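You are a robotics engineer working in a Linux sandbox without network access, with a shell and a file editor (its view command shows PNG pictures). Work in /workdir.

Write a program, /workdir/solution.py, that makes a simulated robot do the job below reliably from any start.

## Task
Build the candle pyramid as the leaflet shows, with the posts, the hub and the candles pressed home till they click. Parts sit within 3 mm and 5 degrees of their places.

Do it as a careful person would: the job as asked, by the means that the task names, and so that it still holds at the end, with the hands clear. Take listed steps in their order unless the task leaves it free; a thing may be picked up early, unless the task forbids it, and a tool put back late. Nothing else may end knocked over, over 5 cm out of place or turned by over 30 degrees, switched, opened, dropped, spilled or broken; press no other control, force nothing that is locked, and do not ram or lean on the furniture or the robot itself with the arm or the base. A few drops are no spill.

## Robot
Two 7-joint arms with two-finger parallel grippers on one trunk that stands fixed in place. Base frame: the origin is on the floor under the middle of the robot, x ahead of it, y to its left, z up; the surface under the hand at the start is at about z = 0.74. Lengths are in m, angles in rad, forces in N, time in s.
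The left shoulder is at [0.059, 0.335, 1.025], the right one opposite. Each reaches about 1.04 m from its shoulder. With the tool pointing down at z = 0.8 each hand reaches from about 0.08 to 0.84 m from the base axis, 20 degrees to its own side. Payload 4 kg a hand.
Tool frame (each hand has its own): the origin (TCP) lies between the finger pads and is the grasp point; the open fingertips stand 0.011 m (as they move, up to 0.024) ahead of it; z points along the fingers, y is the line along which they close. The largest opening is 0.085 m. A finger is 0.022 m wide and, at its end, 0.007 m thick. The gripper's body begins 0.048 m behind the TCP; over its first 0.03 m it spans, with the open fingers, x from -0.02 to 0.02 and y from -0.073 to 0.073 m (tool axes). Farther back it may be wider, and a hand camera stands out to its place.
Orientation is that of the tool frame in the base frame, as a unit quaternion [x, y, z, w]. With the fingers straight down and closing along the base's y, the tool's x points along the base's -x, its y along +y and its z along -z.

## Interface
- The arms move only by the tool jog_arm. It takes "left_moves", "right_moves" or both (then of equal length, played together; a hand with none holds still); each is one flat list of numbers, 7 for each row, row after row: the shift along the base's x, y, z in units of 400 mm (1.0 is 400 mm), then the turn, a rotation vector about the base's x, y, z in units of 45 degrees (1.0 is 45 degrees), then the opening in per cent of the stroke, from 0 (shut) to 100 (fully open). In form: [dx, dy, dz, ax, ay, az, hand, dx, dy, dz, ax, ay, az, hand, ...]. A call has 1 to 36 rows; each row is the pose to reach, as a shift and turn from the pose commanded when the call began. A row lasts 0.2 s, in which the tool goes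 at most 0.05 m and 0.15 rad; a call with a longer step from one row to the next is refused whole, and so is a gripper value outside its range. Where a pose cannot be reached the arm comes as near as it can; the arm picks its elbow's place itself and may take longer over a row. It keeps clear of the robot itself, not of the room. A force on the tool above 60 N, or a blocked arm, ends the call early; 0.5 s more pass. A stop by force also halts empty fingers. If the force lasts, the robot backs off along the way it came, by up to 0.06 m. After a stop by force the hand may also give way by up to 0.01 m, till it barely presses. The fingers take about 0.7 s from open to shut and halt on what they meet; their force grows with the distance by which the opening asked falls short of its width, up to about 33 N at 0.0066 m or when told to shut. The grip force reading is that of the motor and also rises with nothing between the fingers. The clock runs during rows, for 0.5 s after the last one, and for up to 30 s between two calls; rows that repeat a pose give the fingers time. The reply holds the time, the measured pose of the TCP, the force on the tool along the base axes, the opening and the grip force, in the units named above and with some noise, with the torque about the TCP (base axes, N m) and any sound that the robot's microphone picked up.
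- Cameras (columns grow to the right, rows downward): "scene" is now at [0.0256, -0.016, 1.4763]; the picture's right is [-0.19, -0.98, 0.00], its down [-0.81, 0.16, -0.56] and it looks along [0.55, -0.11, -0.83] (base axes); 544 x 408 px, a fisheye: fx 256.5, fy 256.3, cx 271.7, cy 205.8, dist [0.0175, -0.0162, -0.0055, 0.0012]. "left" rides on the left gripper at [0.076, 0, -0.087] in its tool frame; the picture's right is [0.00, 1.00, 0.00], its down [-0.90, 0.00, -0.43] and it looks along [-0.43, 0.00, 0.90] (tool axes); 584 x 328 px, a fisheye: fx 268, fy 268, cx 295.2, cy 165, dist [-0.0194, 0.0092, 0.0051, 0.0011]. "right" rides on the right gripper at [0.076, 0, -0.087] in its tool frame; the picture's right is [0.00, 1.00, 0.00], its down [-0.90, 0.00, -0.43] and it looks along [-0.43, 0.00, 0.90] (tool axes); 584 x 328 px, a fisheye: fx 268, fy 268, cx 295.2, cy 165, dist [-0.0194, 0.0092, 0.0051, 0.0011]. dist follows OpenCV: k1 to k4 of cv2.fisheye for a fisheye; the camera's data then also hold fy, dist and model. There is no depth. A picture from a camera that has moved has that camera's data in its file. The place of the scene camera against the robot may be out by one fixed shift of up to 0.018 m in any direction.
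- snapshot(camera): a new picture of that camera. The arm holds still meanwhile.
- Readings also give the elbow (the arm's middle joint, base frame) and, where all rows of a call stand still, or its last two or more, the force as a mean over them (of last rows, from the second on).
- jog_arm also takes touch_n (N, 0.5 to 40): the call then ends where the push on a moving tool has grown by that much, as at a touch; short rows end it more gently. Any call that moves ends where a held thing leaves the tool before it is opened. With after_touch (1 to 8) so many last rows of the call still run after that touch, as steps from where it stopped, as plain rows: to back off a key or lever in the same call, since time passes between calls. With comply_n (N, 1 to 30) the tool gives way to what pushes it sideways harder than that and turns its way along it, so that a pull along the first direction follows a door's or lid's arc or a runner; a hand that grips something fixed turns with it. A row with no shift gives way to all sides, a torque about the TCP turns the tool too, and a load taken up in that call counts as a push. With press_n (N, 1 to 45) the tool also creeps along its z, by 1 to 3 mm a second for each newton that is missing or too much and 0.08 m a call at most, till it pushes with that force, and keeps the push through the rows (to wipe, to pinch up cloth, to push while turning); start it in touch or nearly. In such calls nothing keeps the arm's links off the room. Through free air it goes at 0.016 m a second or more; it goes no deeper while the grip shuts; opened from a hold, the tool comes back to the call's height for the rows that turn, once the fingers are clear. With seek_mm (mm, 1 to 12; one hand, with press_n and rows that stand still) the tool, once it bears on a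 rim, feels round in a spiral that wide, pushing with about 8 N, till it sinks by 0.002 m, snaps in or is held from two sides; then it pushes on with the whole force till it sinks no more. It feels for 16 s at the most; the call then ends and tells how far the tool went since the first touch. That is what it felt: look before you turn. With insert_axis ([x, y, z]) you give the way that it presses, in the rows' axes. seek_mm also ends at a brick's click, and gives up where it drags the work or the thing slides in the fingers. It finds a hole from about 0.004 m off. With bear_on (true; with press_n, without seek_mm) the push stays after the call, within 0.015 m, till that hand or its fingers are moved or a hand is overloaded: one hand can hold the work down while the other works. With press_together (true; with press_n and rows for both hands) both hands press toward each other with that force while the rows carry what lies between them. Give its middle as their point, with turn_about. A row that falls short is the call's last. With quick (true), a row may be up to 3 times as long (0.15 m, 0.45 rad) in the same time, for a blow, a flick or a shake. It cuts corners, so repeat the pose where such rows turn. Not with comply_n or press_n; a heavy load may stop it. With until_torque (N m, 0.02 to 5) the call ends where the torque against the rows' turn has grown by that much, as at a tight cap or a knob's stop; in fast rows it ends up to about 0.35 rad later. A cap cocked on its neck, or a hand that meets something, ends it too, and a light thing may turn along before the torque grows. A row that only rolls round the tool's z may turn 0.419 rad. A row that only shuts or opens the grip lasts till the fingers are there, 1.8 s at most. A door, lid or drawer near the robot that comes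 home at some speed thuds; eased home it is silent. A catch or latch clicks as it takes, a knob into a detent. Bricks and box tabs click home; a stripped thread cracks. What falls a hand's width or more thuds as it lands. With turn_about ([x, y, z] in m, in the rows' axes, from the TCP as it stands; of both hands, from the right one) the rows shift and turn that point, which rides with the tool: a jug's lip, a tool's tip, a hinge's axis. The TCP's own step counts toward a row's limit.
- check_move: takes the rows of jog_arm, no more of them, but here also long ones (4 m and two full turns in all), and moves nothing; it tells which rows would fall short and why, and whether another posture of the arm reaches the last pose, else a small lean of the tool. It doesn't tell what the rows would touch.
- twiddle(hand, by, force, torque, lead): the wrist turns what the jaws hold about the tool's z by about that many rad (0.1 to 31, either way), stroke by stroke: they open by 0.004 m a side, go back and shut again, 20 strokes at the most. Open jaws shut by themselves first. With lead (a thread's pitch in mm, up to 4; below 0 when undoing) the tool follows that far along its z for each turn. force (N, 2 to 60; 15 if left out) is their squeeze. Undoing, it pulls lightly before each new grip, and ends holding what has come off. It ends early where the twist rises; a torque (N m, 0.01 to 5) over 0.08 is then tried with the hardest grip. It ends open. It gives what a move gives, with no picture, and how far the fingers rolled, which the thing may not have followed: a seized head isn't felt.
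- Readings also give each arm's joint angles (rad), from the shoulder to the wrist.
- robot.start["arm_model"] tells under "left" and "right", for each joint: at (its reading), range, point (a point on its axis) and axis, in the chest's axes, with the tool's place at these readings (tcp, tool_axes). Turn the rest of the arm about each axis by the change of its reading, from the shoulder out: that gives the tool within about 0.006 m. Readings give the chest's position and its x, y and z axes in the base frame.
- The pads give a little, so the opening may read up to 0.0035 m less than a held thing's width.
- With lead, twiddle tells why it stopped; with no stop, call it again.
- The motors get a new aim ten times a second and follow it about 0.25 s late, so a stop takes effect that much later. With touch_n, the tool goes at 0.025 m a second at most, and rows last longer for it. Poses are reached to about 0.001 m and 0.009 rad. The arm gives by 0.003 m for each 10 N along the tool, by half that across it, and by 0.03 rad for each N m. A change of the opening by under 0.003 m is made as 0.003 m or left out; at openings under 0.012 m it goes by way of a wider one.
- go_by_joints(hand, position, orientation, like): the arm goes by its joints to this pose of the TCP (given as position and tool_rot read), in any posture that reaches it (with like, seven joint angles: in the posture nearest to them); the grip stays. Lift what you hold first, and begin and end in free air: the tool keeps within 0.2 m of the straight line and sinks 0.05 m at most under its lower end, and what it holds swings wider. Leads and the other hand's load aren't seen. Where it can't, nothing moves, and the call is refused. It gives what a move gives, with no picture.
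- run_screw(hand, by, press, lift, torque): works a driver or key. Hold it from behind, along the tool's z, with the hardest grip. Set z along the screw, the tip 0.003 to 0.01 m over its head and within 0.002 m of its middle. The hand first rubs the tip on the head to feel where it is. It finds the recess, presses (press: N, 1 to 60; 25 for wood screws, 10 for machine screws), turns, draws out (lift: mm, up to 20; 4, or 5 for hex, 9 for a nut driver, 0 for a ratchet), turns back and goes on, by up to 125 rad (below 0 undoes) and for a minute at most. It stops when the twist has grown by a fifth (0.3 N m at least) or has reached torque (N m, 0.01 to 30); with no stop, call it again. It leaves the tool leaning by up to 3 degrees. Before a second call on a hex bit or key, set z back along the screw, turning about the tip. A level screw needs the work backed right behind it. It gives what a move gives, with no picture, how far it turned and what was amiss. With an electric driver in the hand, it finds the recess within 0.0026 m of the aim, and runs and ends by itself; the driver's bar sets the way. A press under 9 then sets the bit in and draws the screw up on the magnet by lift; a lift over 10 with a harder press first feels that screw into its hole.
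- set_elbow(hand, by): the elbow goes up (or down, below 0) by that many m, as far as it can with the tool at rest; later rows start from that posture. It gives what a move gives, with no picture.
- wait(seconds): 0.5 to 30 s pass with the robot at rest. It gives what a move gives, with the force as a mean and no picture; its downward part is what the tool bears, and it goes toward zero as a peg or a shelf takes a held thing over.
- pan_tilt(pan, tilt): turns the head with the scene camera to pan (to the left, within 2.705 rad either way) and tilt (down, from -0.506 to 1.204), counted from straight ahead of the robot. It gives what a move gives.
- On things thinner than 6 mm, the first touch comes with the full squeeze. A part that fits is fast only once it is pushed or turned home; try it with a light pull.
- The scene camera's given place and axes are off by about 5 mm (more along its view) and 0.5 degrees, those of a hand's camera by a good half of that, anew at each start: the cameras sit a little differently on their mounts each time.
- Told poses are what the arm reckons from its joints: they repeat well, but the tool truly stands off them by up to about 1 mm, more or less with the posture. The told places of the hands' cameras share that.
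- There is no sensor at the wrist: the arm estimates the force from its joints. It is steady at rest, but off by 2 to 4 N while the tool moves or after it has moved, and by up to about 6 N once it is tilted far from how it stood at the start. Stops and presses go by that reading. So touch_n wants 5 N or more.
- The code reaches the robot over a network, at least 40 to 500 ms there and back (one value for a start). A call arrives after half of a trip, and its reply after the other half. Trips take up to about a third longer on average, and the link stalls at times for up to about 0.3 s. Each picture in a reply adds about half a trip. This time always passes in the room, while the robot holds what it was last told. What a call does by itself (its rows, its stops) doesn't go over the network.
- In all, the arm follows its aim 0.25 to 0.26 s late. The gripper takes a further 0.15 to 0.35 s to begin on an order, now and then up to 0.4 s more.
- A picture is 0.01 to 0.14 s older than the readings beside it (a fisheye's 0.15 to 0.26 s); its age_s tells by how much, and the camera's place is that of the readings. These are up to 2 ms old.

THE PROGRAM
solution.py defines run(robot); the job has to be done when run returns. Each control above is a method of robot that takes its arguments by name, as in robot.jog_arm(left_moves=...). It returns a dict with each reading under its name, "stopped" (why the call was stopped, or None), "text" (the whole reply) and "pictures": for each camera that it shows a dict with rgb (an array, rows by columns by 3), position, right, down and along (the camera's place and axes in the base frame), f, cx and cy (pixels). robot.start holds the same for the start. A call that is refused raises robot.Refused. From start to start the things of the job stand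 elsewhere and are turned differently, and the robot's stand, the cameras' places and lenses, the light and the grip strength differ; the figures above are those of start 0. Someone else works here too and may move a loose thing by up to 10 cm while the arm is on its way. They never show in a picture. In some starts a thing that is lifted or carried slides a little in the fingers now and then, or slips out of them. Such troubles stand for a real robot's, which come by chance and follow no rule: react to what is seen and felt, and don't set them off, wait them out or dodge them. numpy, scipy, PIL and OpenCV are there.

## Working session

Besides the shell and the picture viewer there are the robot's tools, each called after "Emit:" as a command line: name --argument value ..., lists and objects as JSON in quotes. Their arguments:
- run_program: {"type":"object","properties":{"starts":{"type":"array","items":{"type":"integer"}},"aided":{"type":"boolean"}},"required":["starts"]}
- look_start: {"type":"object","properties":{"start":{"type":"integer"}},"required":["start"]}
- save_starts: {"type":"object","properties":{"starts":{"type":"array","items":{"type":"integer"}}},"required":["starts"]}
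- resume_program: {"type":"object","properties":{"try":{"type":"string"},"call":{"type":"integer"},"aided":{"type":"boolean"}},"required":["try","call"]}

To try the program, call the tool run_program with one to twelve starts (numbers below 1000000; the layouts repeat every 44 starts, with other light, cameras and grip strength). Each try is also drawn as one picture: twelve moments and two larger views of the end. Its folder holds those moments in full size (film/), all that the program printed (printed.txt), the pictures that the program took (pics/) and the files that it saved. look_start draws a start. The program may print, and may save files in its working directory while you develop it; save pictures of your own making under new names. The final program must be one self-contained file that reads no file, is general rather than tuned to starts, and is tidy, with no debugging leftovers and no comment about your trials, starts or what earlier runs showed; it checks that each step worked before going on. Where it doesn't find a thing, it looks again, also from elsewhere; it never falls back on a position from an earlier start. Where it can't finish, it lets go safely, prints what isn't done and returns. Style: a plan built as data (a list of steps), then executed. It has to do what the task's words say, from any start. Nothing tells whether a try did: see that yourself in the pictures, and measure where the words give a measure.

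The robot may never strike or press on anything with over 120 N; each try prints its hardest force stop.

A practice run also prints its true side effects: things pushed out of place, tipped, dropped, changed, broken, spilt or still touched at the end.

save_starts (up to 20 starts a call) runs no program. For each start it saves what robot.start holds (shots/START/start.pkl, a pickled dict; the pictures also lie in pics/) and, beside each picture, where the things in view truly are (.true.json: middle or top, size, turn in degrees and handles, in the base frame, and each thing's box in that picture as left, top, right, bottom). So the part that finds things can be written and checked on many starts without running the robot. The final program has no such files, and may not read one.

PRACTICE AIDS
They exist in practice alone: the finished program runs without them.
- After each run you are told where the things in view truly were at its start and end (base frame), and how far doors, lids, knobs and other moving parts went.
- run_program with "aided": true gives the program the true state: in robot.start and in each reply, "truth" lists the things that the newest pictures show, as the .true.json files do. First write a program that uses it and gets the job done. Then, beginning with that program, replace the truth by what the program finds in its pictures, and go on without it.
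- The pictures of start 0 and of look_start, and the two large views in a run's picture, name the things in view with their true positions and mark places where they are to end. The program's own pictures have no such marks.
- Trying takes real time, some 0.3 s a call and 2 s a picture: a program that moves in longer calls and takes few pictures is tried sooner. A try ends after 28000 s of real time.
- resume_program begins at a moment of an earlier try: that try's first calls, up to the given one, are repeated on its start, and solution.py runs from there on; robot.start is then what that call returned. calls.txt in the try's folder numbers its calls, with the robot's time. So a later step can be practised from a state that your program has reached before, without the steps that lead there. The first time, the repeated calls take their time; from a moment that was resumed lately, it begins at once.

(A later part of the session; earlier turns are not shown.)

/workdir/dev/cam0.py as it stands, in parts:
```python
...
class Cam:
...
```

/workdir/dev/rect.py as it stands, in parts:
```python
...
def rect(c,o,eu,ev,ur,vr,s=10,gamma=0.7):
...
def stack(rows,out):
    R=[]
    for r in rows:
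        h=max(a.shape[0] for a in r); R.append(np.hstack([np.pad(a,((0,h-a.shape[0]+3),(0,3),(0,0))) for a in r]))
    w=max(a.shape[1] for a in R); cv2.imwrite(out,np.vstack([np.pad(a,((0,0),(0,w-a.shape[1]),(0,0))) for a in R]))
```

View /workdir/v/a.png

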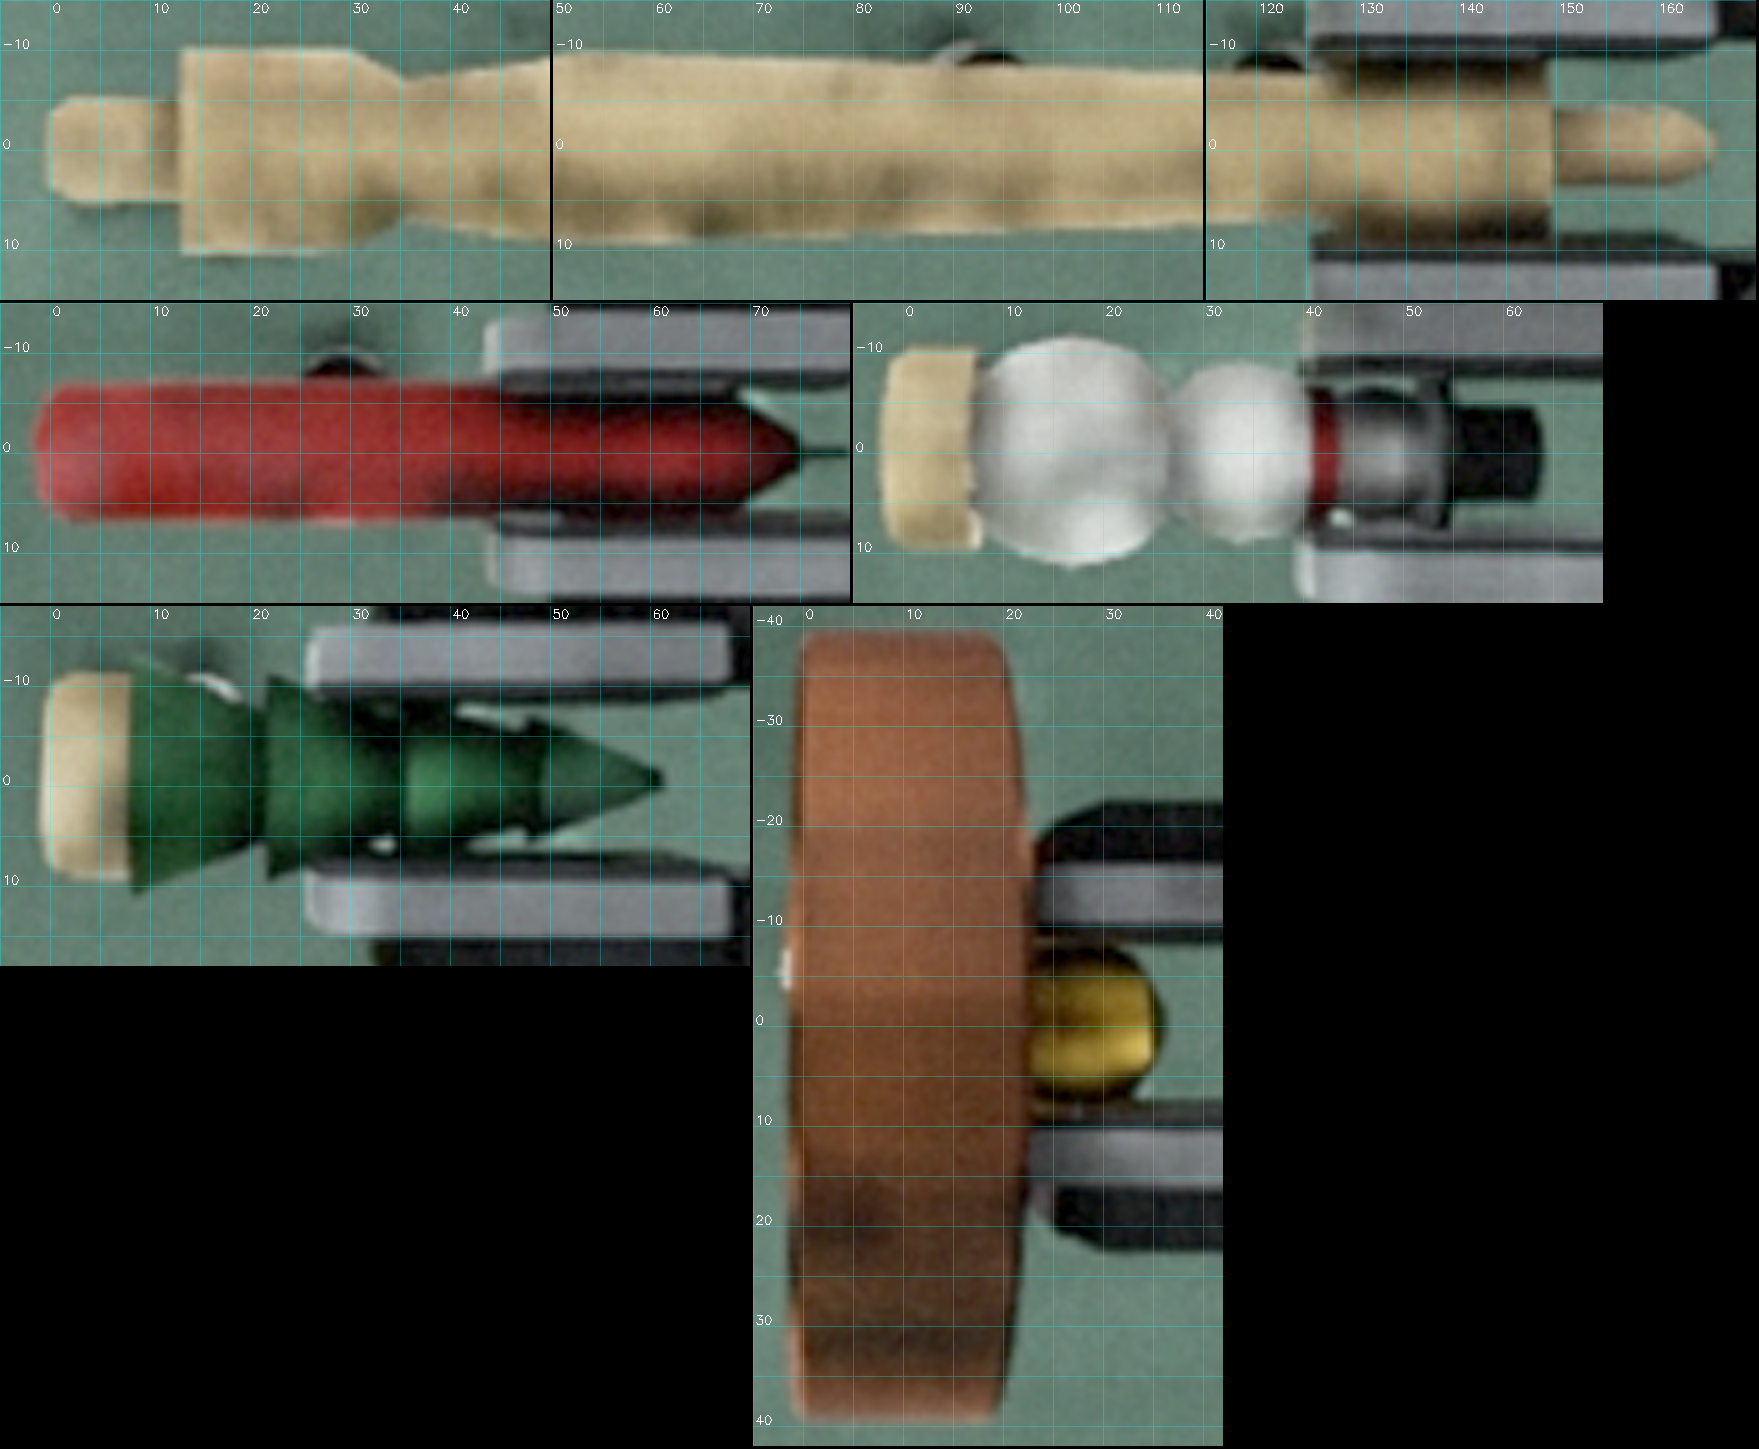

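View /workdir/v/b-1.png

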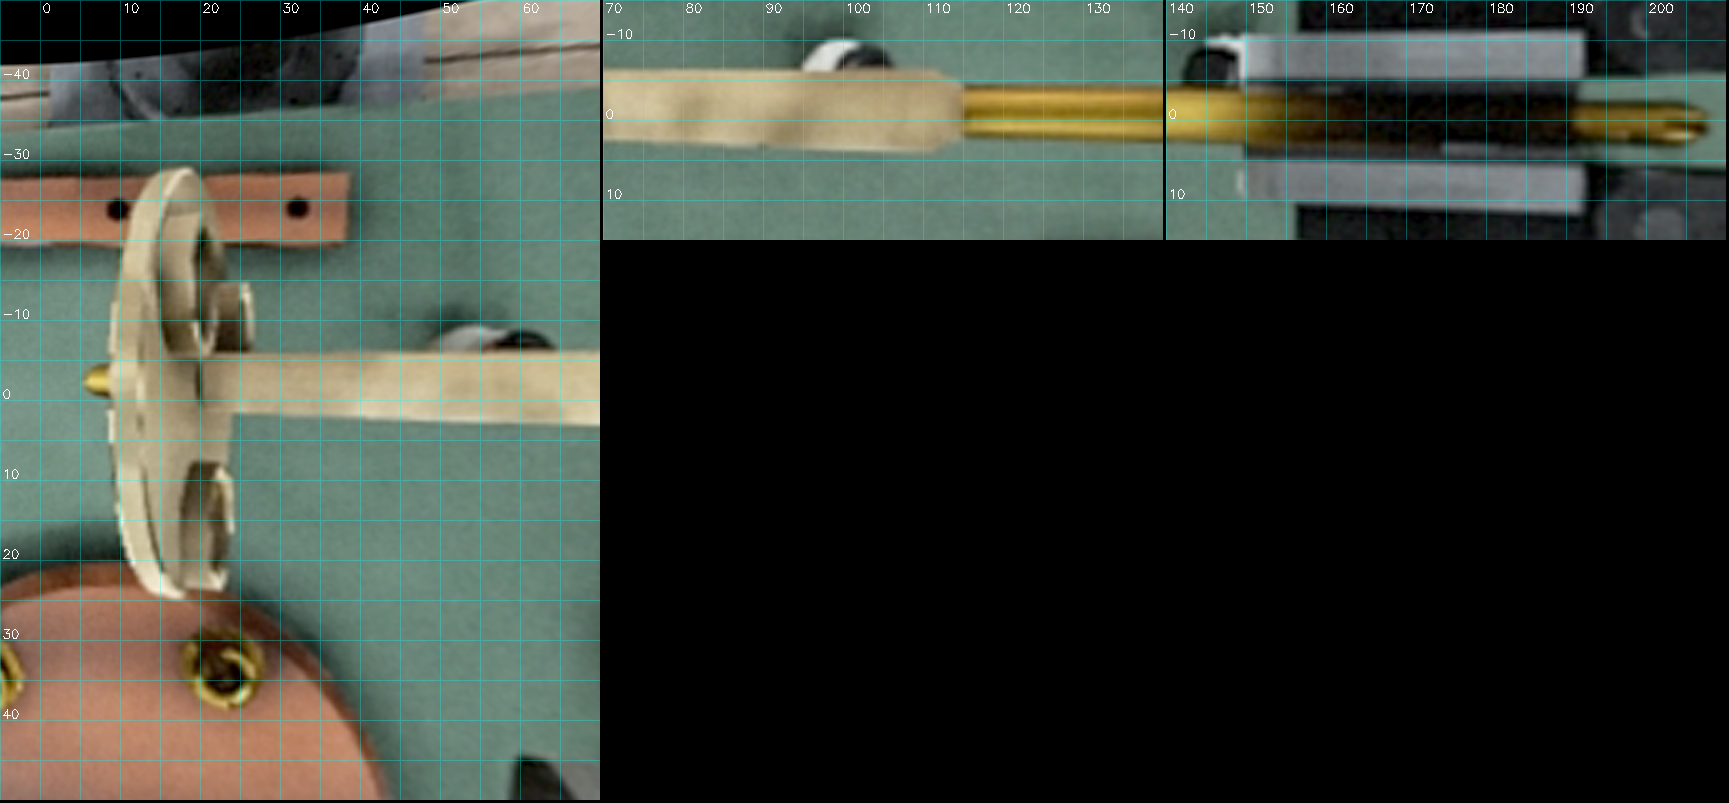

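```bash
cd /workdir/dev; cat > t4.py <<'E'
from rect import *
L=pickle.load(open('../runs/007_start0/log.pkl','rb')); cal=np.load('calR.npy'); C=[Cam(p,cal) for p in L]
T=np.array([0.42,0.05,0.93]); ey=np.array([0,1,0]); ex=np.array([1,0,0]); ez=np.array([0,0,1])
e=np.array([0,np.cos(np.radians(15)),np.sin(np.radians(15))])
def r(i,foot,ur,vr=(-15,15),s=10,e=ey): return rect(C[i],T-e*foot,e,ex,ur,vr,s)
def ax(d): a=np.radians(d); return np.array([np.cos(a),np.sin(a),0]),np.array([np.sin(a),-np.cos(a),0])
B=np.array([0.5976,-0.1129,0.764])
u,v=ax(97.5)
stack([[r(9,0.175,(-5,70),(-52,52),7,e),np.vstack([r(8,0.175,(70,140),(-15,15),7,e),r(7,0.175,(140,210),(-15,15),7,e)]),rect(C[14],(0.513,0.103,0.760),*ax(173),(-42,42),(-42,42),8)],
 [rect(C[10],(0.351,-0.116,0.752),*ax(88),(-90,90),(-18,18),9)],
 [rect(C[13],B,u,-v,(-10,105),(-12,90),6),rect(C[13],B+[0,0,0.014],u,-v,(35,80),(35,80),10),rect(C[12],(0.534,-0.064,0.764),ey,-ez,(-25,25),(-25,10),10)]],'../v/a.png')
E
python3 t4.py
```

```text
(no output)
```

View /workdir/v/a.png

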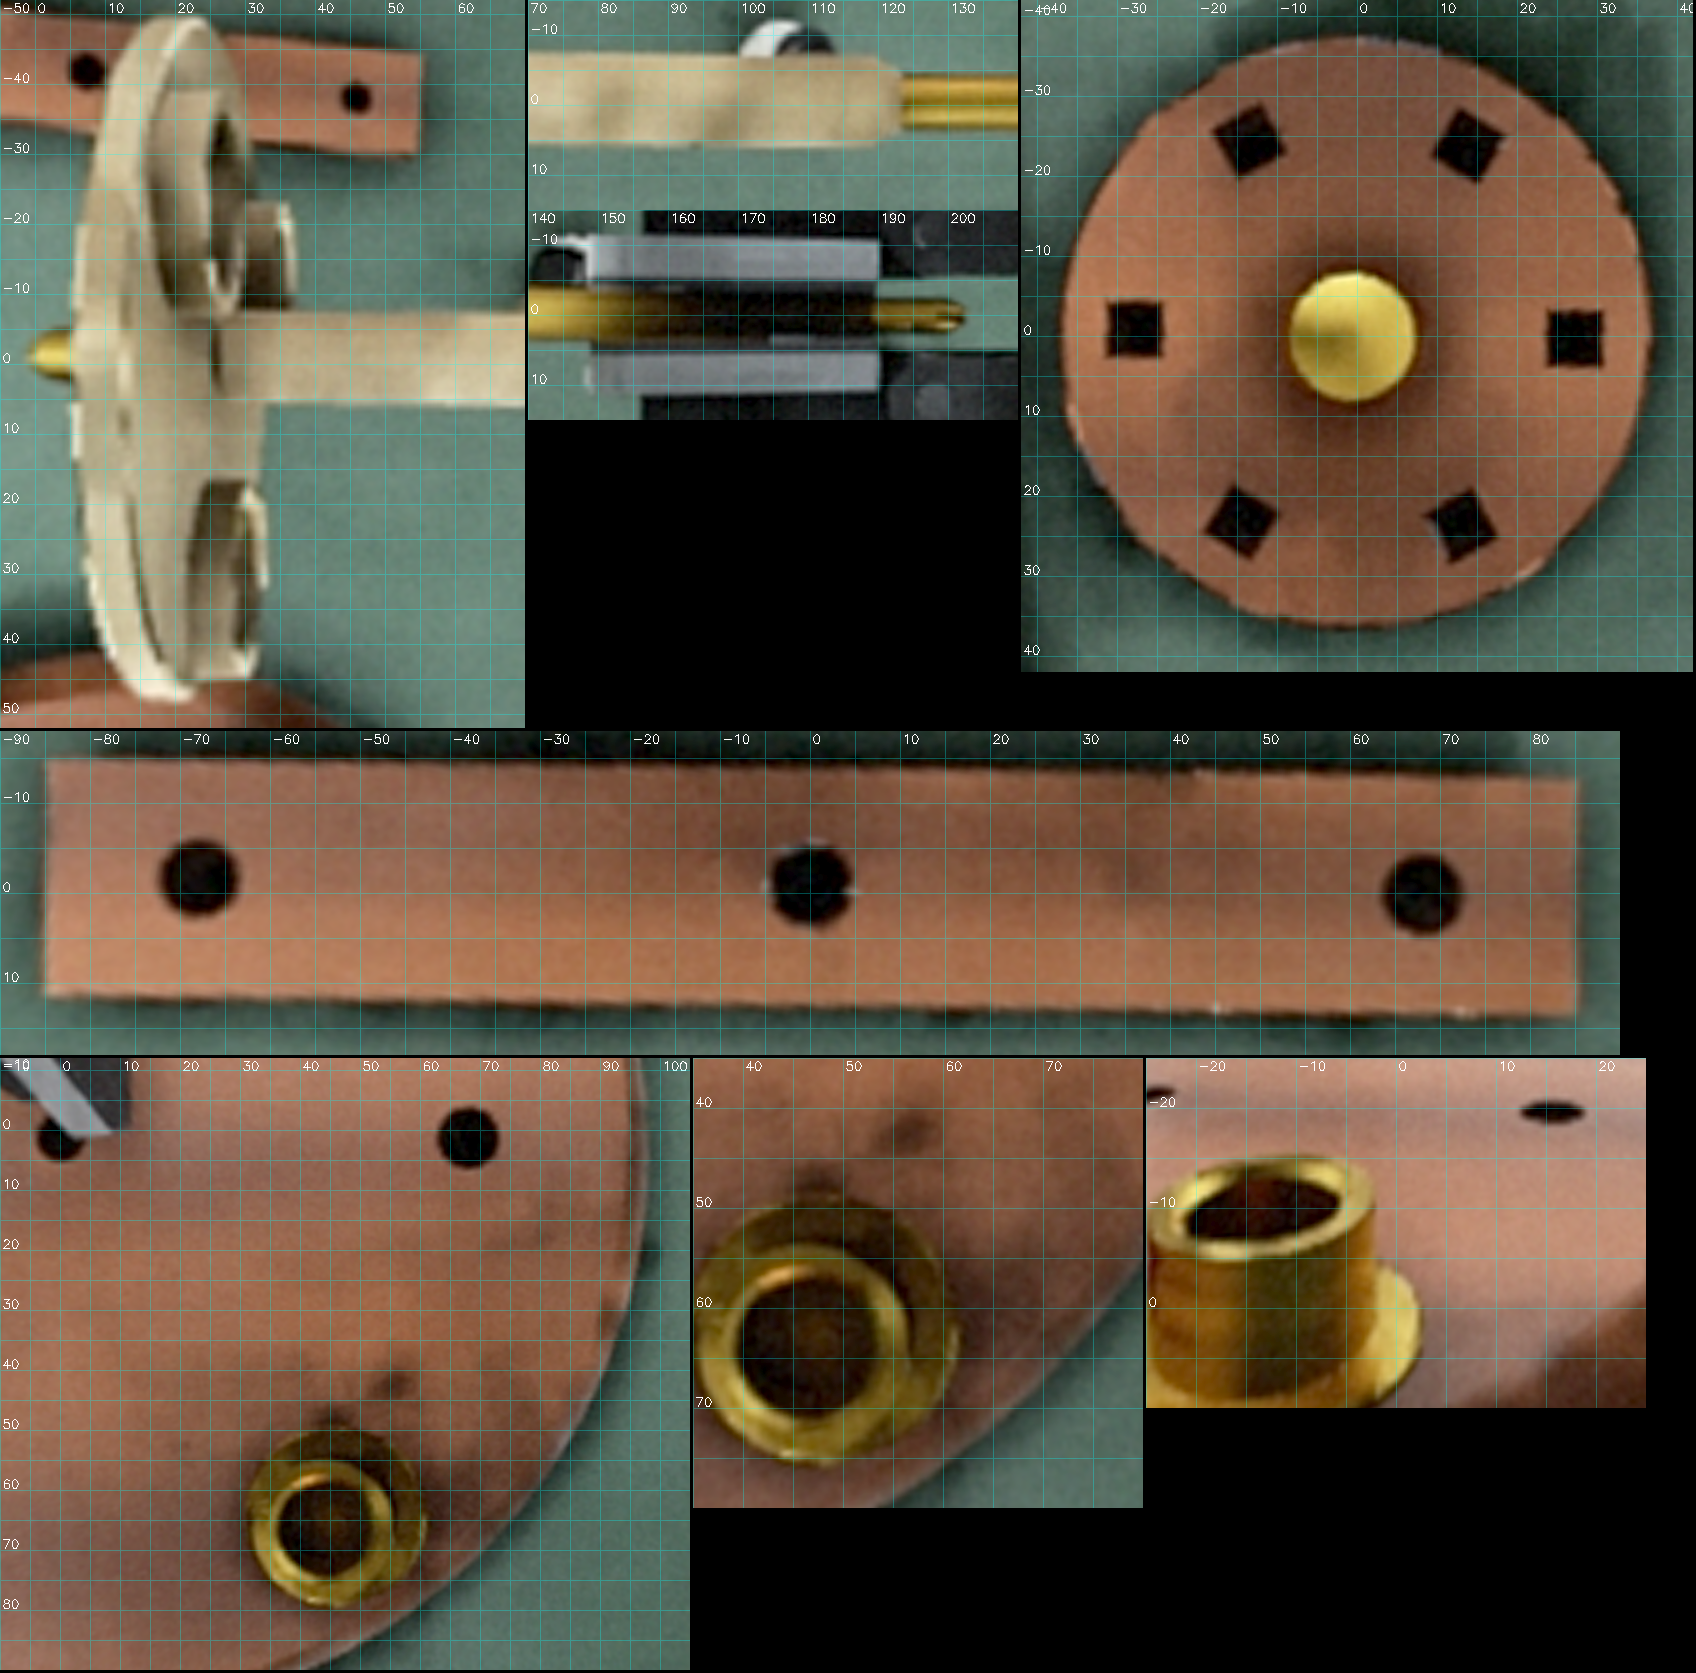

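```bash
cd /workdir/dev; cat > t5.py <<'E'
from cam0 import *
import json
np.set_printoptions(suppress=True,linewidth=200,precision=2)
def mat(p):
    a=p['rgb'].astype(float)+1; u=np.log(a[...,0]/a[...,1]); v=np.log(a[...,2]/a[...,1])
    m=(u<-0.12)&(u>-0.7)&(v>-0.35)&(v<0.05)&(a[...,1]>40)
    return np.median(a[m],0),np.median(u[m]),np.median(v[m]),m.mean()
for s in range(0,20,2):
    st=pickle.load(open(f'../shots/{s}/start.pkl','rb'))
    print(s,*['%s %.2f %.2f %.2f |'%mat(st['pictures'][h]) for h in ('left','right','scene')])
L=pickle.load(open('../runs/006_start0/log.pkl','rb'))
for i in (0,1,3,8,10,12,16,17,19,20,23,39): print(i,'%s %.2f %.2f %.2f |'%mat(L[i]))
ims=[pickle.load(open(f'../shots/{s}/start.pkl','rb'))['pictures']['left']['rgb'][...,::-1] for s in range(1,13)]
cv2.imwrite('../v/a.png',np.vstack([np.hstack(ims[i:i+3]) for i in range(0,12,3)]))
E
python3 t5.py
```

```text
0 [69. 98. 89.] -0.36 -0.09 0.46 | [71. 99. 85.] -0.33 -0.16 0.44 | [69. 94. 82.] -0.31 -0.13 0.13 |
2 [ 72. 101.  93.] -0.34 -0.09 0.45 | [70. 99. 91.] -0.35 -0.09 0.46 | [61. 88. 81.] -0.38 -0.07 0.14 |
4 [63. 90. 82.] -0.37 -0.09 0.43 | [ 72. 101.  91.] -0.33 -0.10 0.34 | [67. 92. 84.] -0.32 -0.08 0.16 |
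6 [63. 86. 76.] -0.32 -0.12 0.39 | [ 77. 107.  96.] -0.33 -0.11 0.34 | [73. 99. 86.] -0.31 -0.13 0.13 |
8 [68. 99. 92.] -0.38 -0.07 0.48 | [ 74. 101.  91.] -0.32 -0.10 0.35 | [ 71. 101.  93.] -0.36 -0.07 0.14 |
10 [67. 91. 87.] -0.30 -0.04 0.41 | [ 76. 104.  92.] -0.32 -0.12 0.47 | [69. 92. 81.] -0.30 -0.13 0.14 |
12 [59. 82. 72.] -0.34 -0.13 0.40 | [69. 96. 85.] -0.33 -0.12 0.47 | [70. 99. 88.] -0.35 -0.12 0.14 |
14 [65. 93. 85.] -0.36 -0.09 0.32 | [ 73. 102.  89.] -0.34 -0.13 0.33 | [65. 87. 78.] -0.32 -0.11 0.09 |
16 [ 72. 103.  90.] -0.35 -0.13 0.44 | [ 79. 106.  91.] -0.30 -0.15 0.47 | [ 75. 106.  96.] -0.36 -0.10 0.17 |
18 [68. 94. 84.] -0.32 -0.12 0.42 | [ 93. 131. 117.] -0.34 -0.11 0.38 | [ 77. 108.  96.] -0.31 -0.14 0.17 |
0 [66. 92. 79.] -0.33 -0.16 0.43 |
1 [66. 92. 78.] -0.33 -0.15 0.34 |
3 [61. 83. 72.] -0.31 -0.14 0.24 |
8 [64. 87. 76.] -0.32 -0.14 0.22 |
10 [49. 70. 59.] -0.35 -0.16 0.53 |
12 [58. 81. 70.] -0.32 -0.15 0.31 |
16 [60. 83. 71.] -0.33 -0.15 0.38 |
17 [ 73. 100.  86.] -0.31 -0.14 0.24 |
19 [ 89. 117. 103.] -0.27 -0.14 0.20 |
20 [ 78. 105.  91.] -0.29 -0.14 0.25 |
23 [70. 96. 82.] -0.32 -0.16 0.25 |
39 [66. 91. 78.] -0.33 -0.16 0.15 |
```

View /workdir/v/a.png

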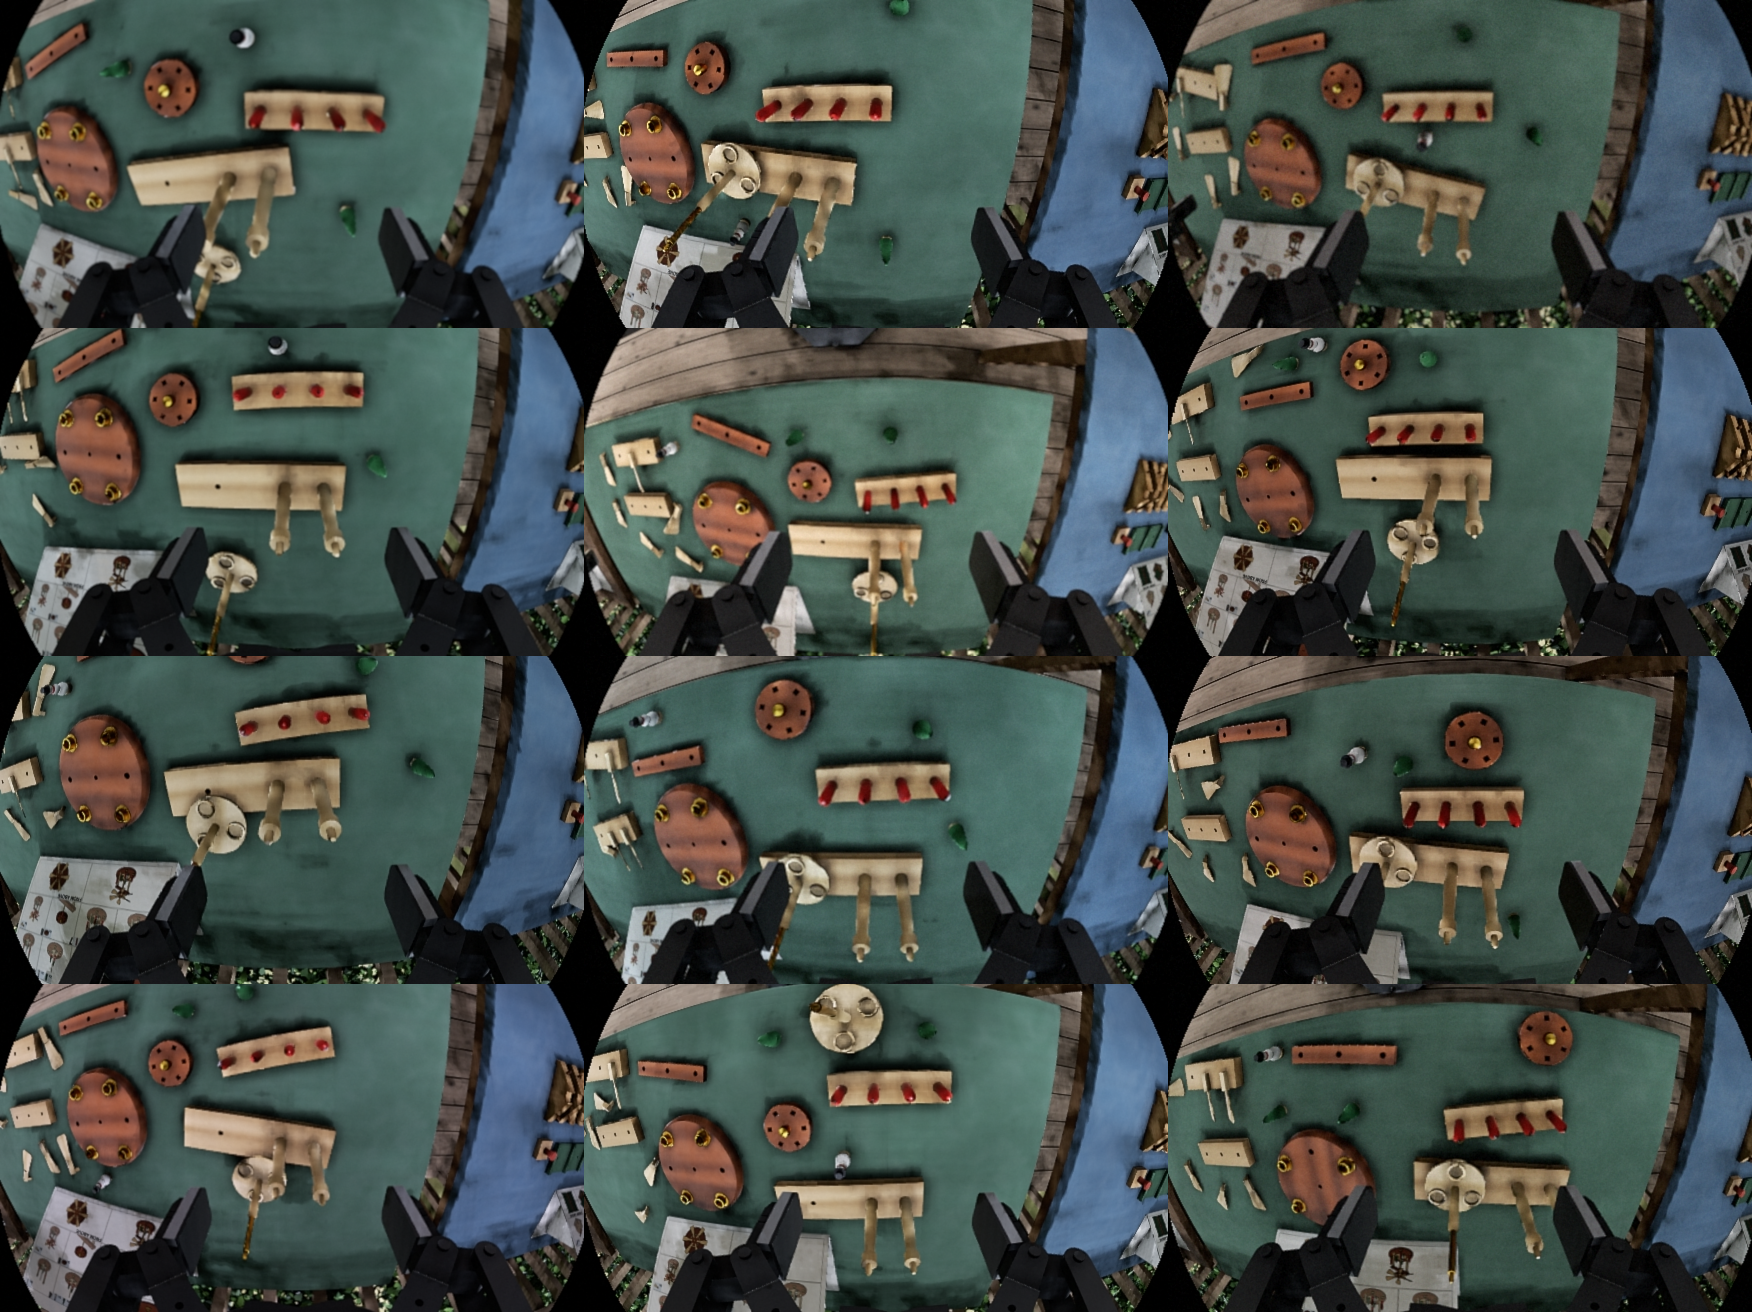

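```bash
cd /workdir/dev; cat > t6.py <<'E'
from rect import *
L=pickle.load(open('../runs/007_start0/log.pkl','rb')); cal=np.array([.005,.001,-.001,0,0,0]); C=[Cam(p,cal) for p in L]
T=np.array([0.45,-0.1,0.9]); ey=np.array([0,1,0]); ex=np.array([1,0,0]); ez=np.array([0,0,1])
stack([[rect(C[19],T,-ex,-ez,(-60,125),(-230,50),3.2,0.5),rect(C[20],T,-ex,-ez,(-90,90),(-230,50),3.2,0.5),rect(C[22],T,-ex,-ez,(-90,90),(-230,50),3.2,0.5)]],'../v/a.png')
E
python3 t6.py
```

```text
(no output)
```

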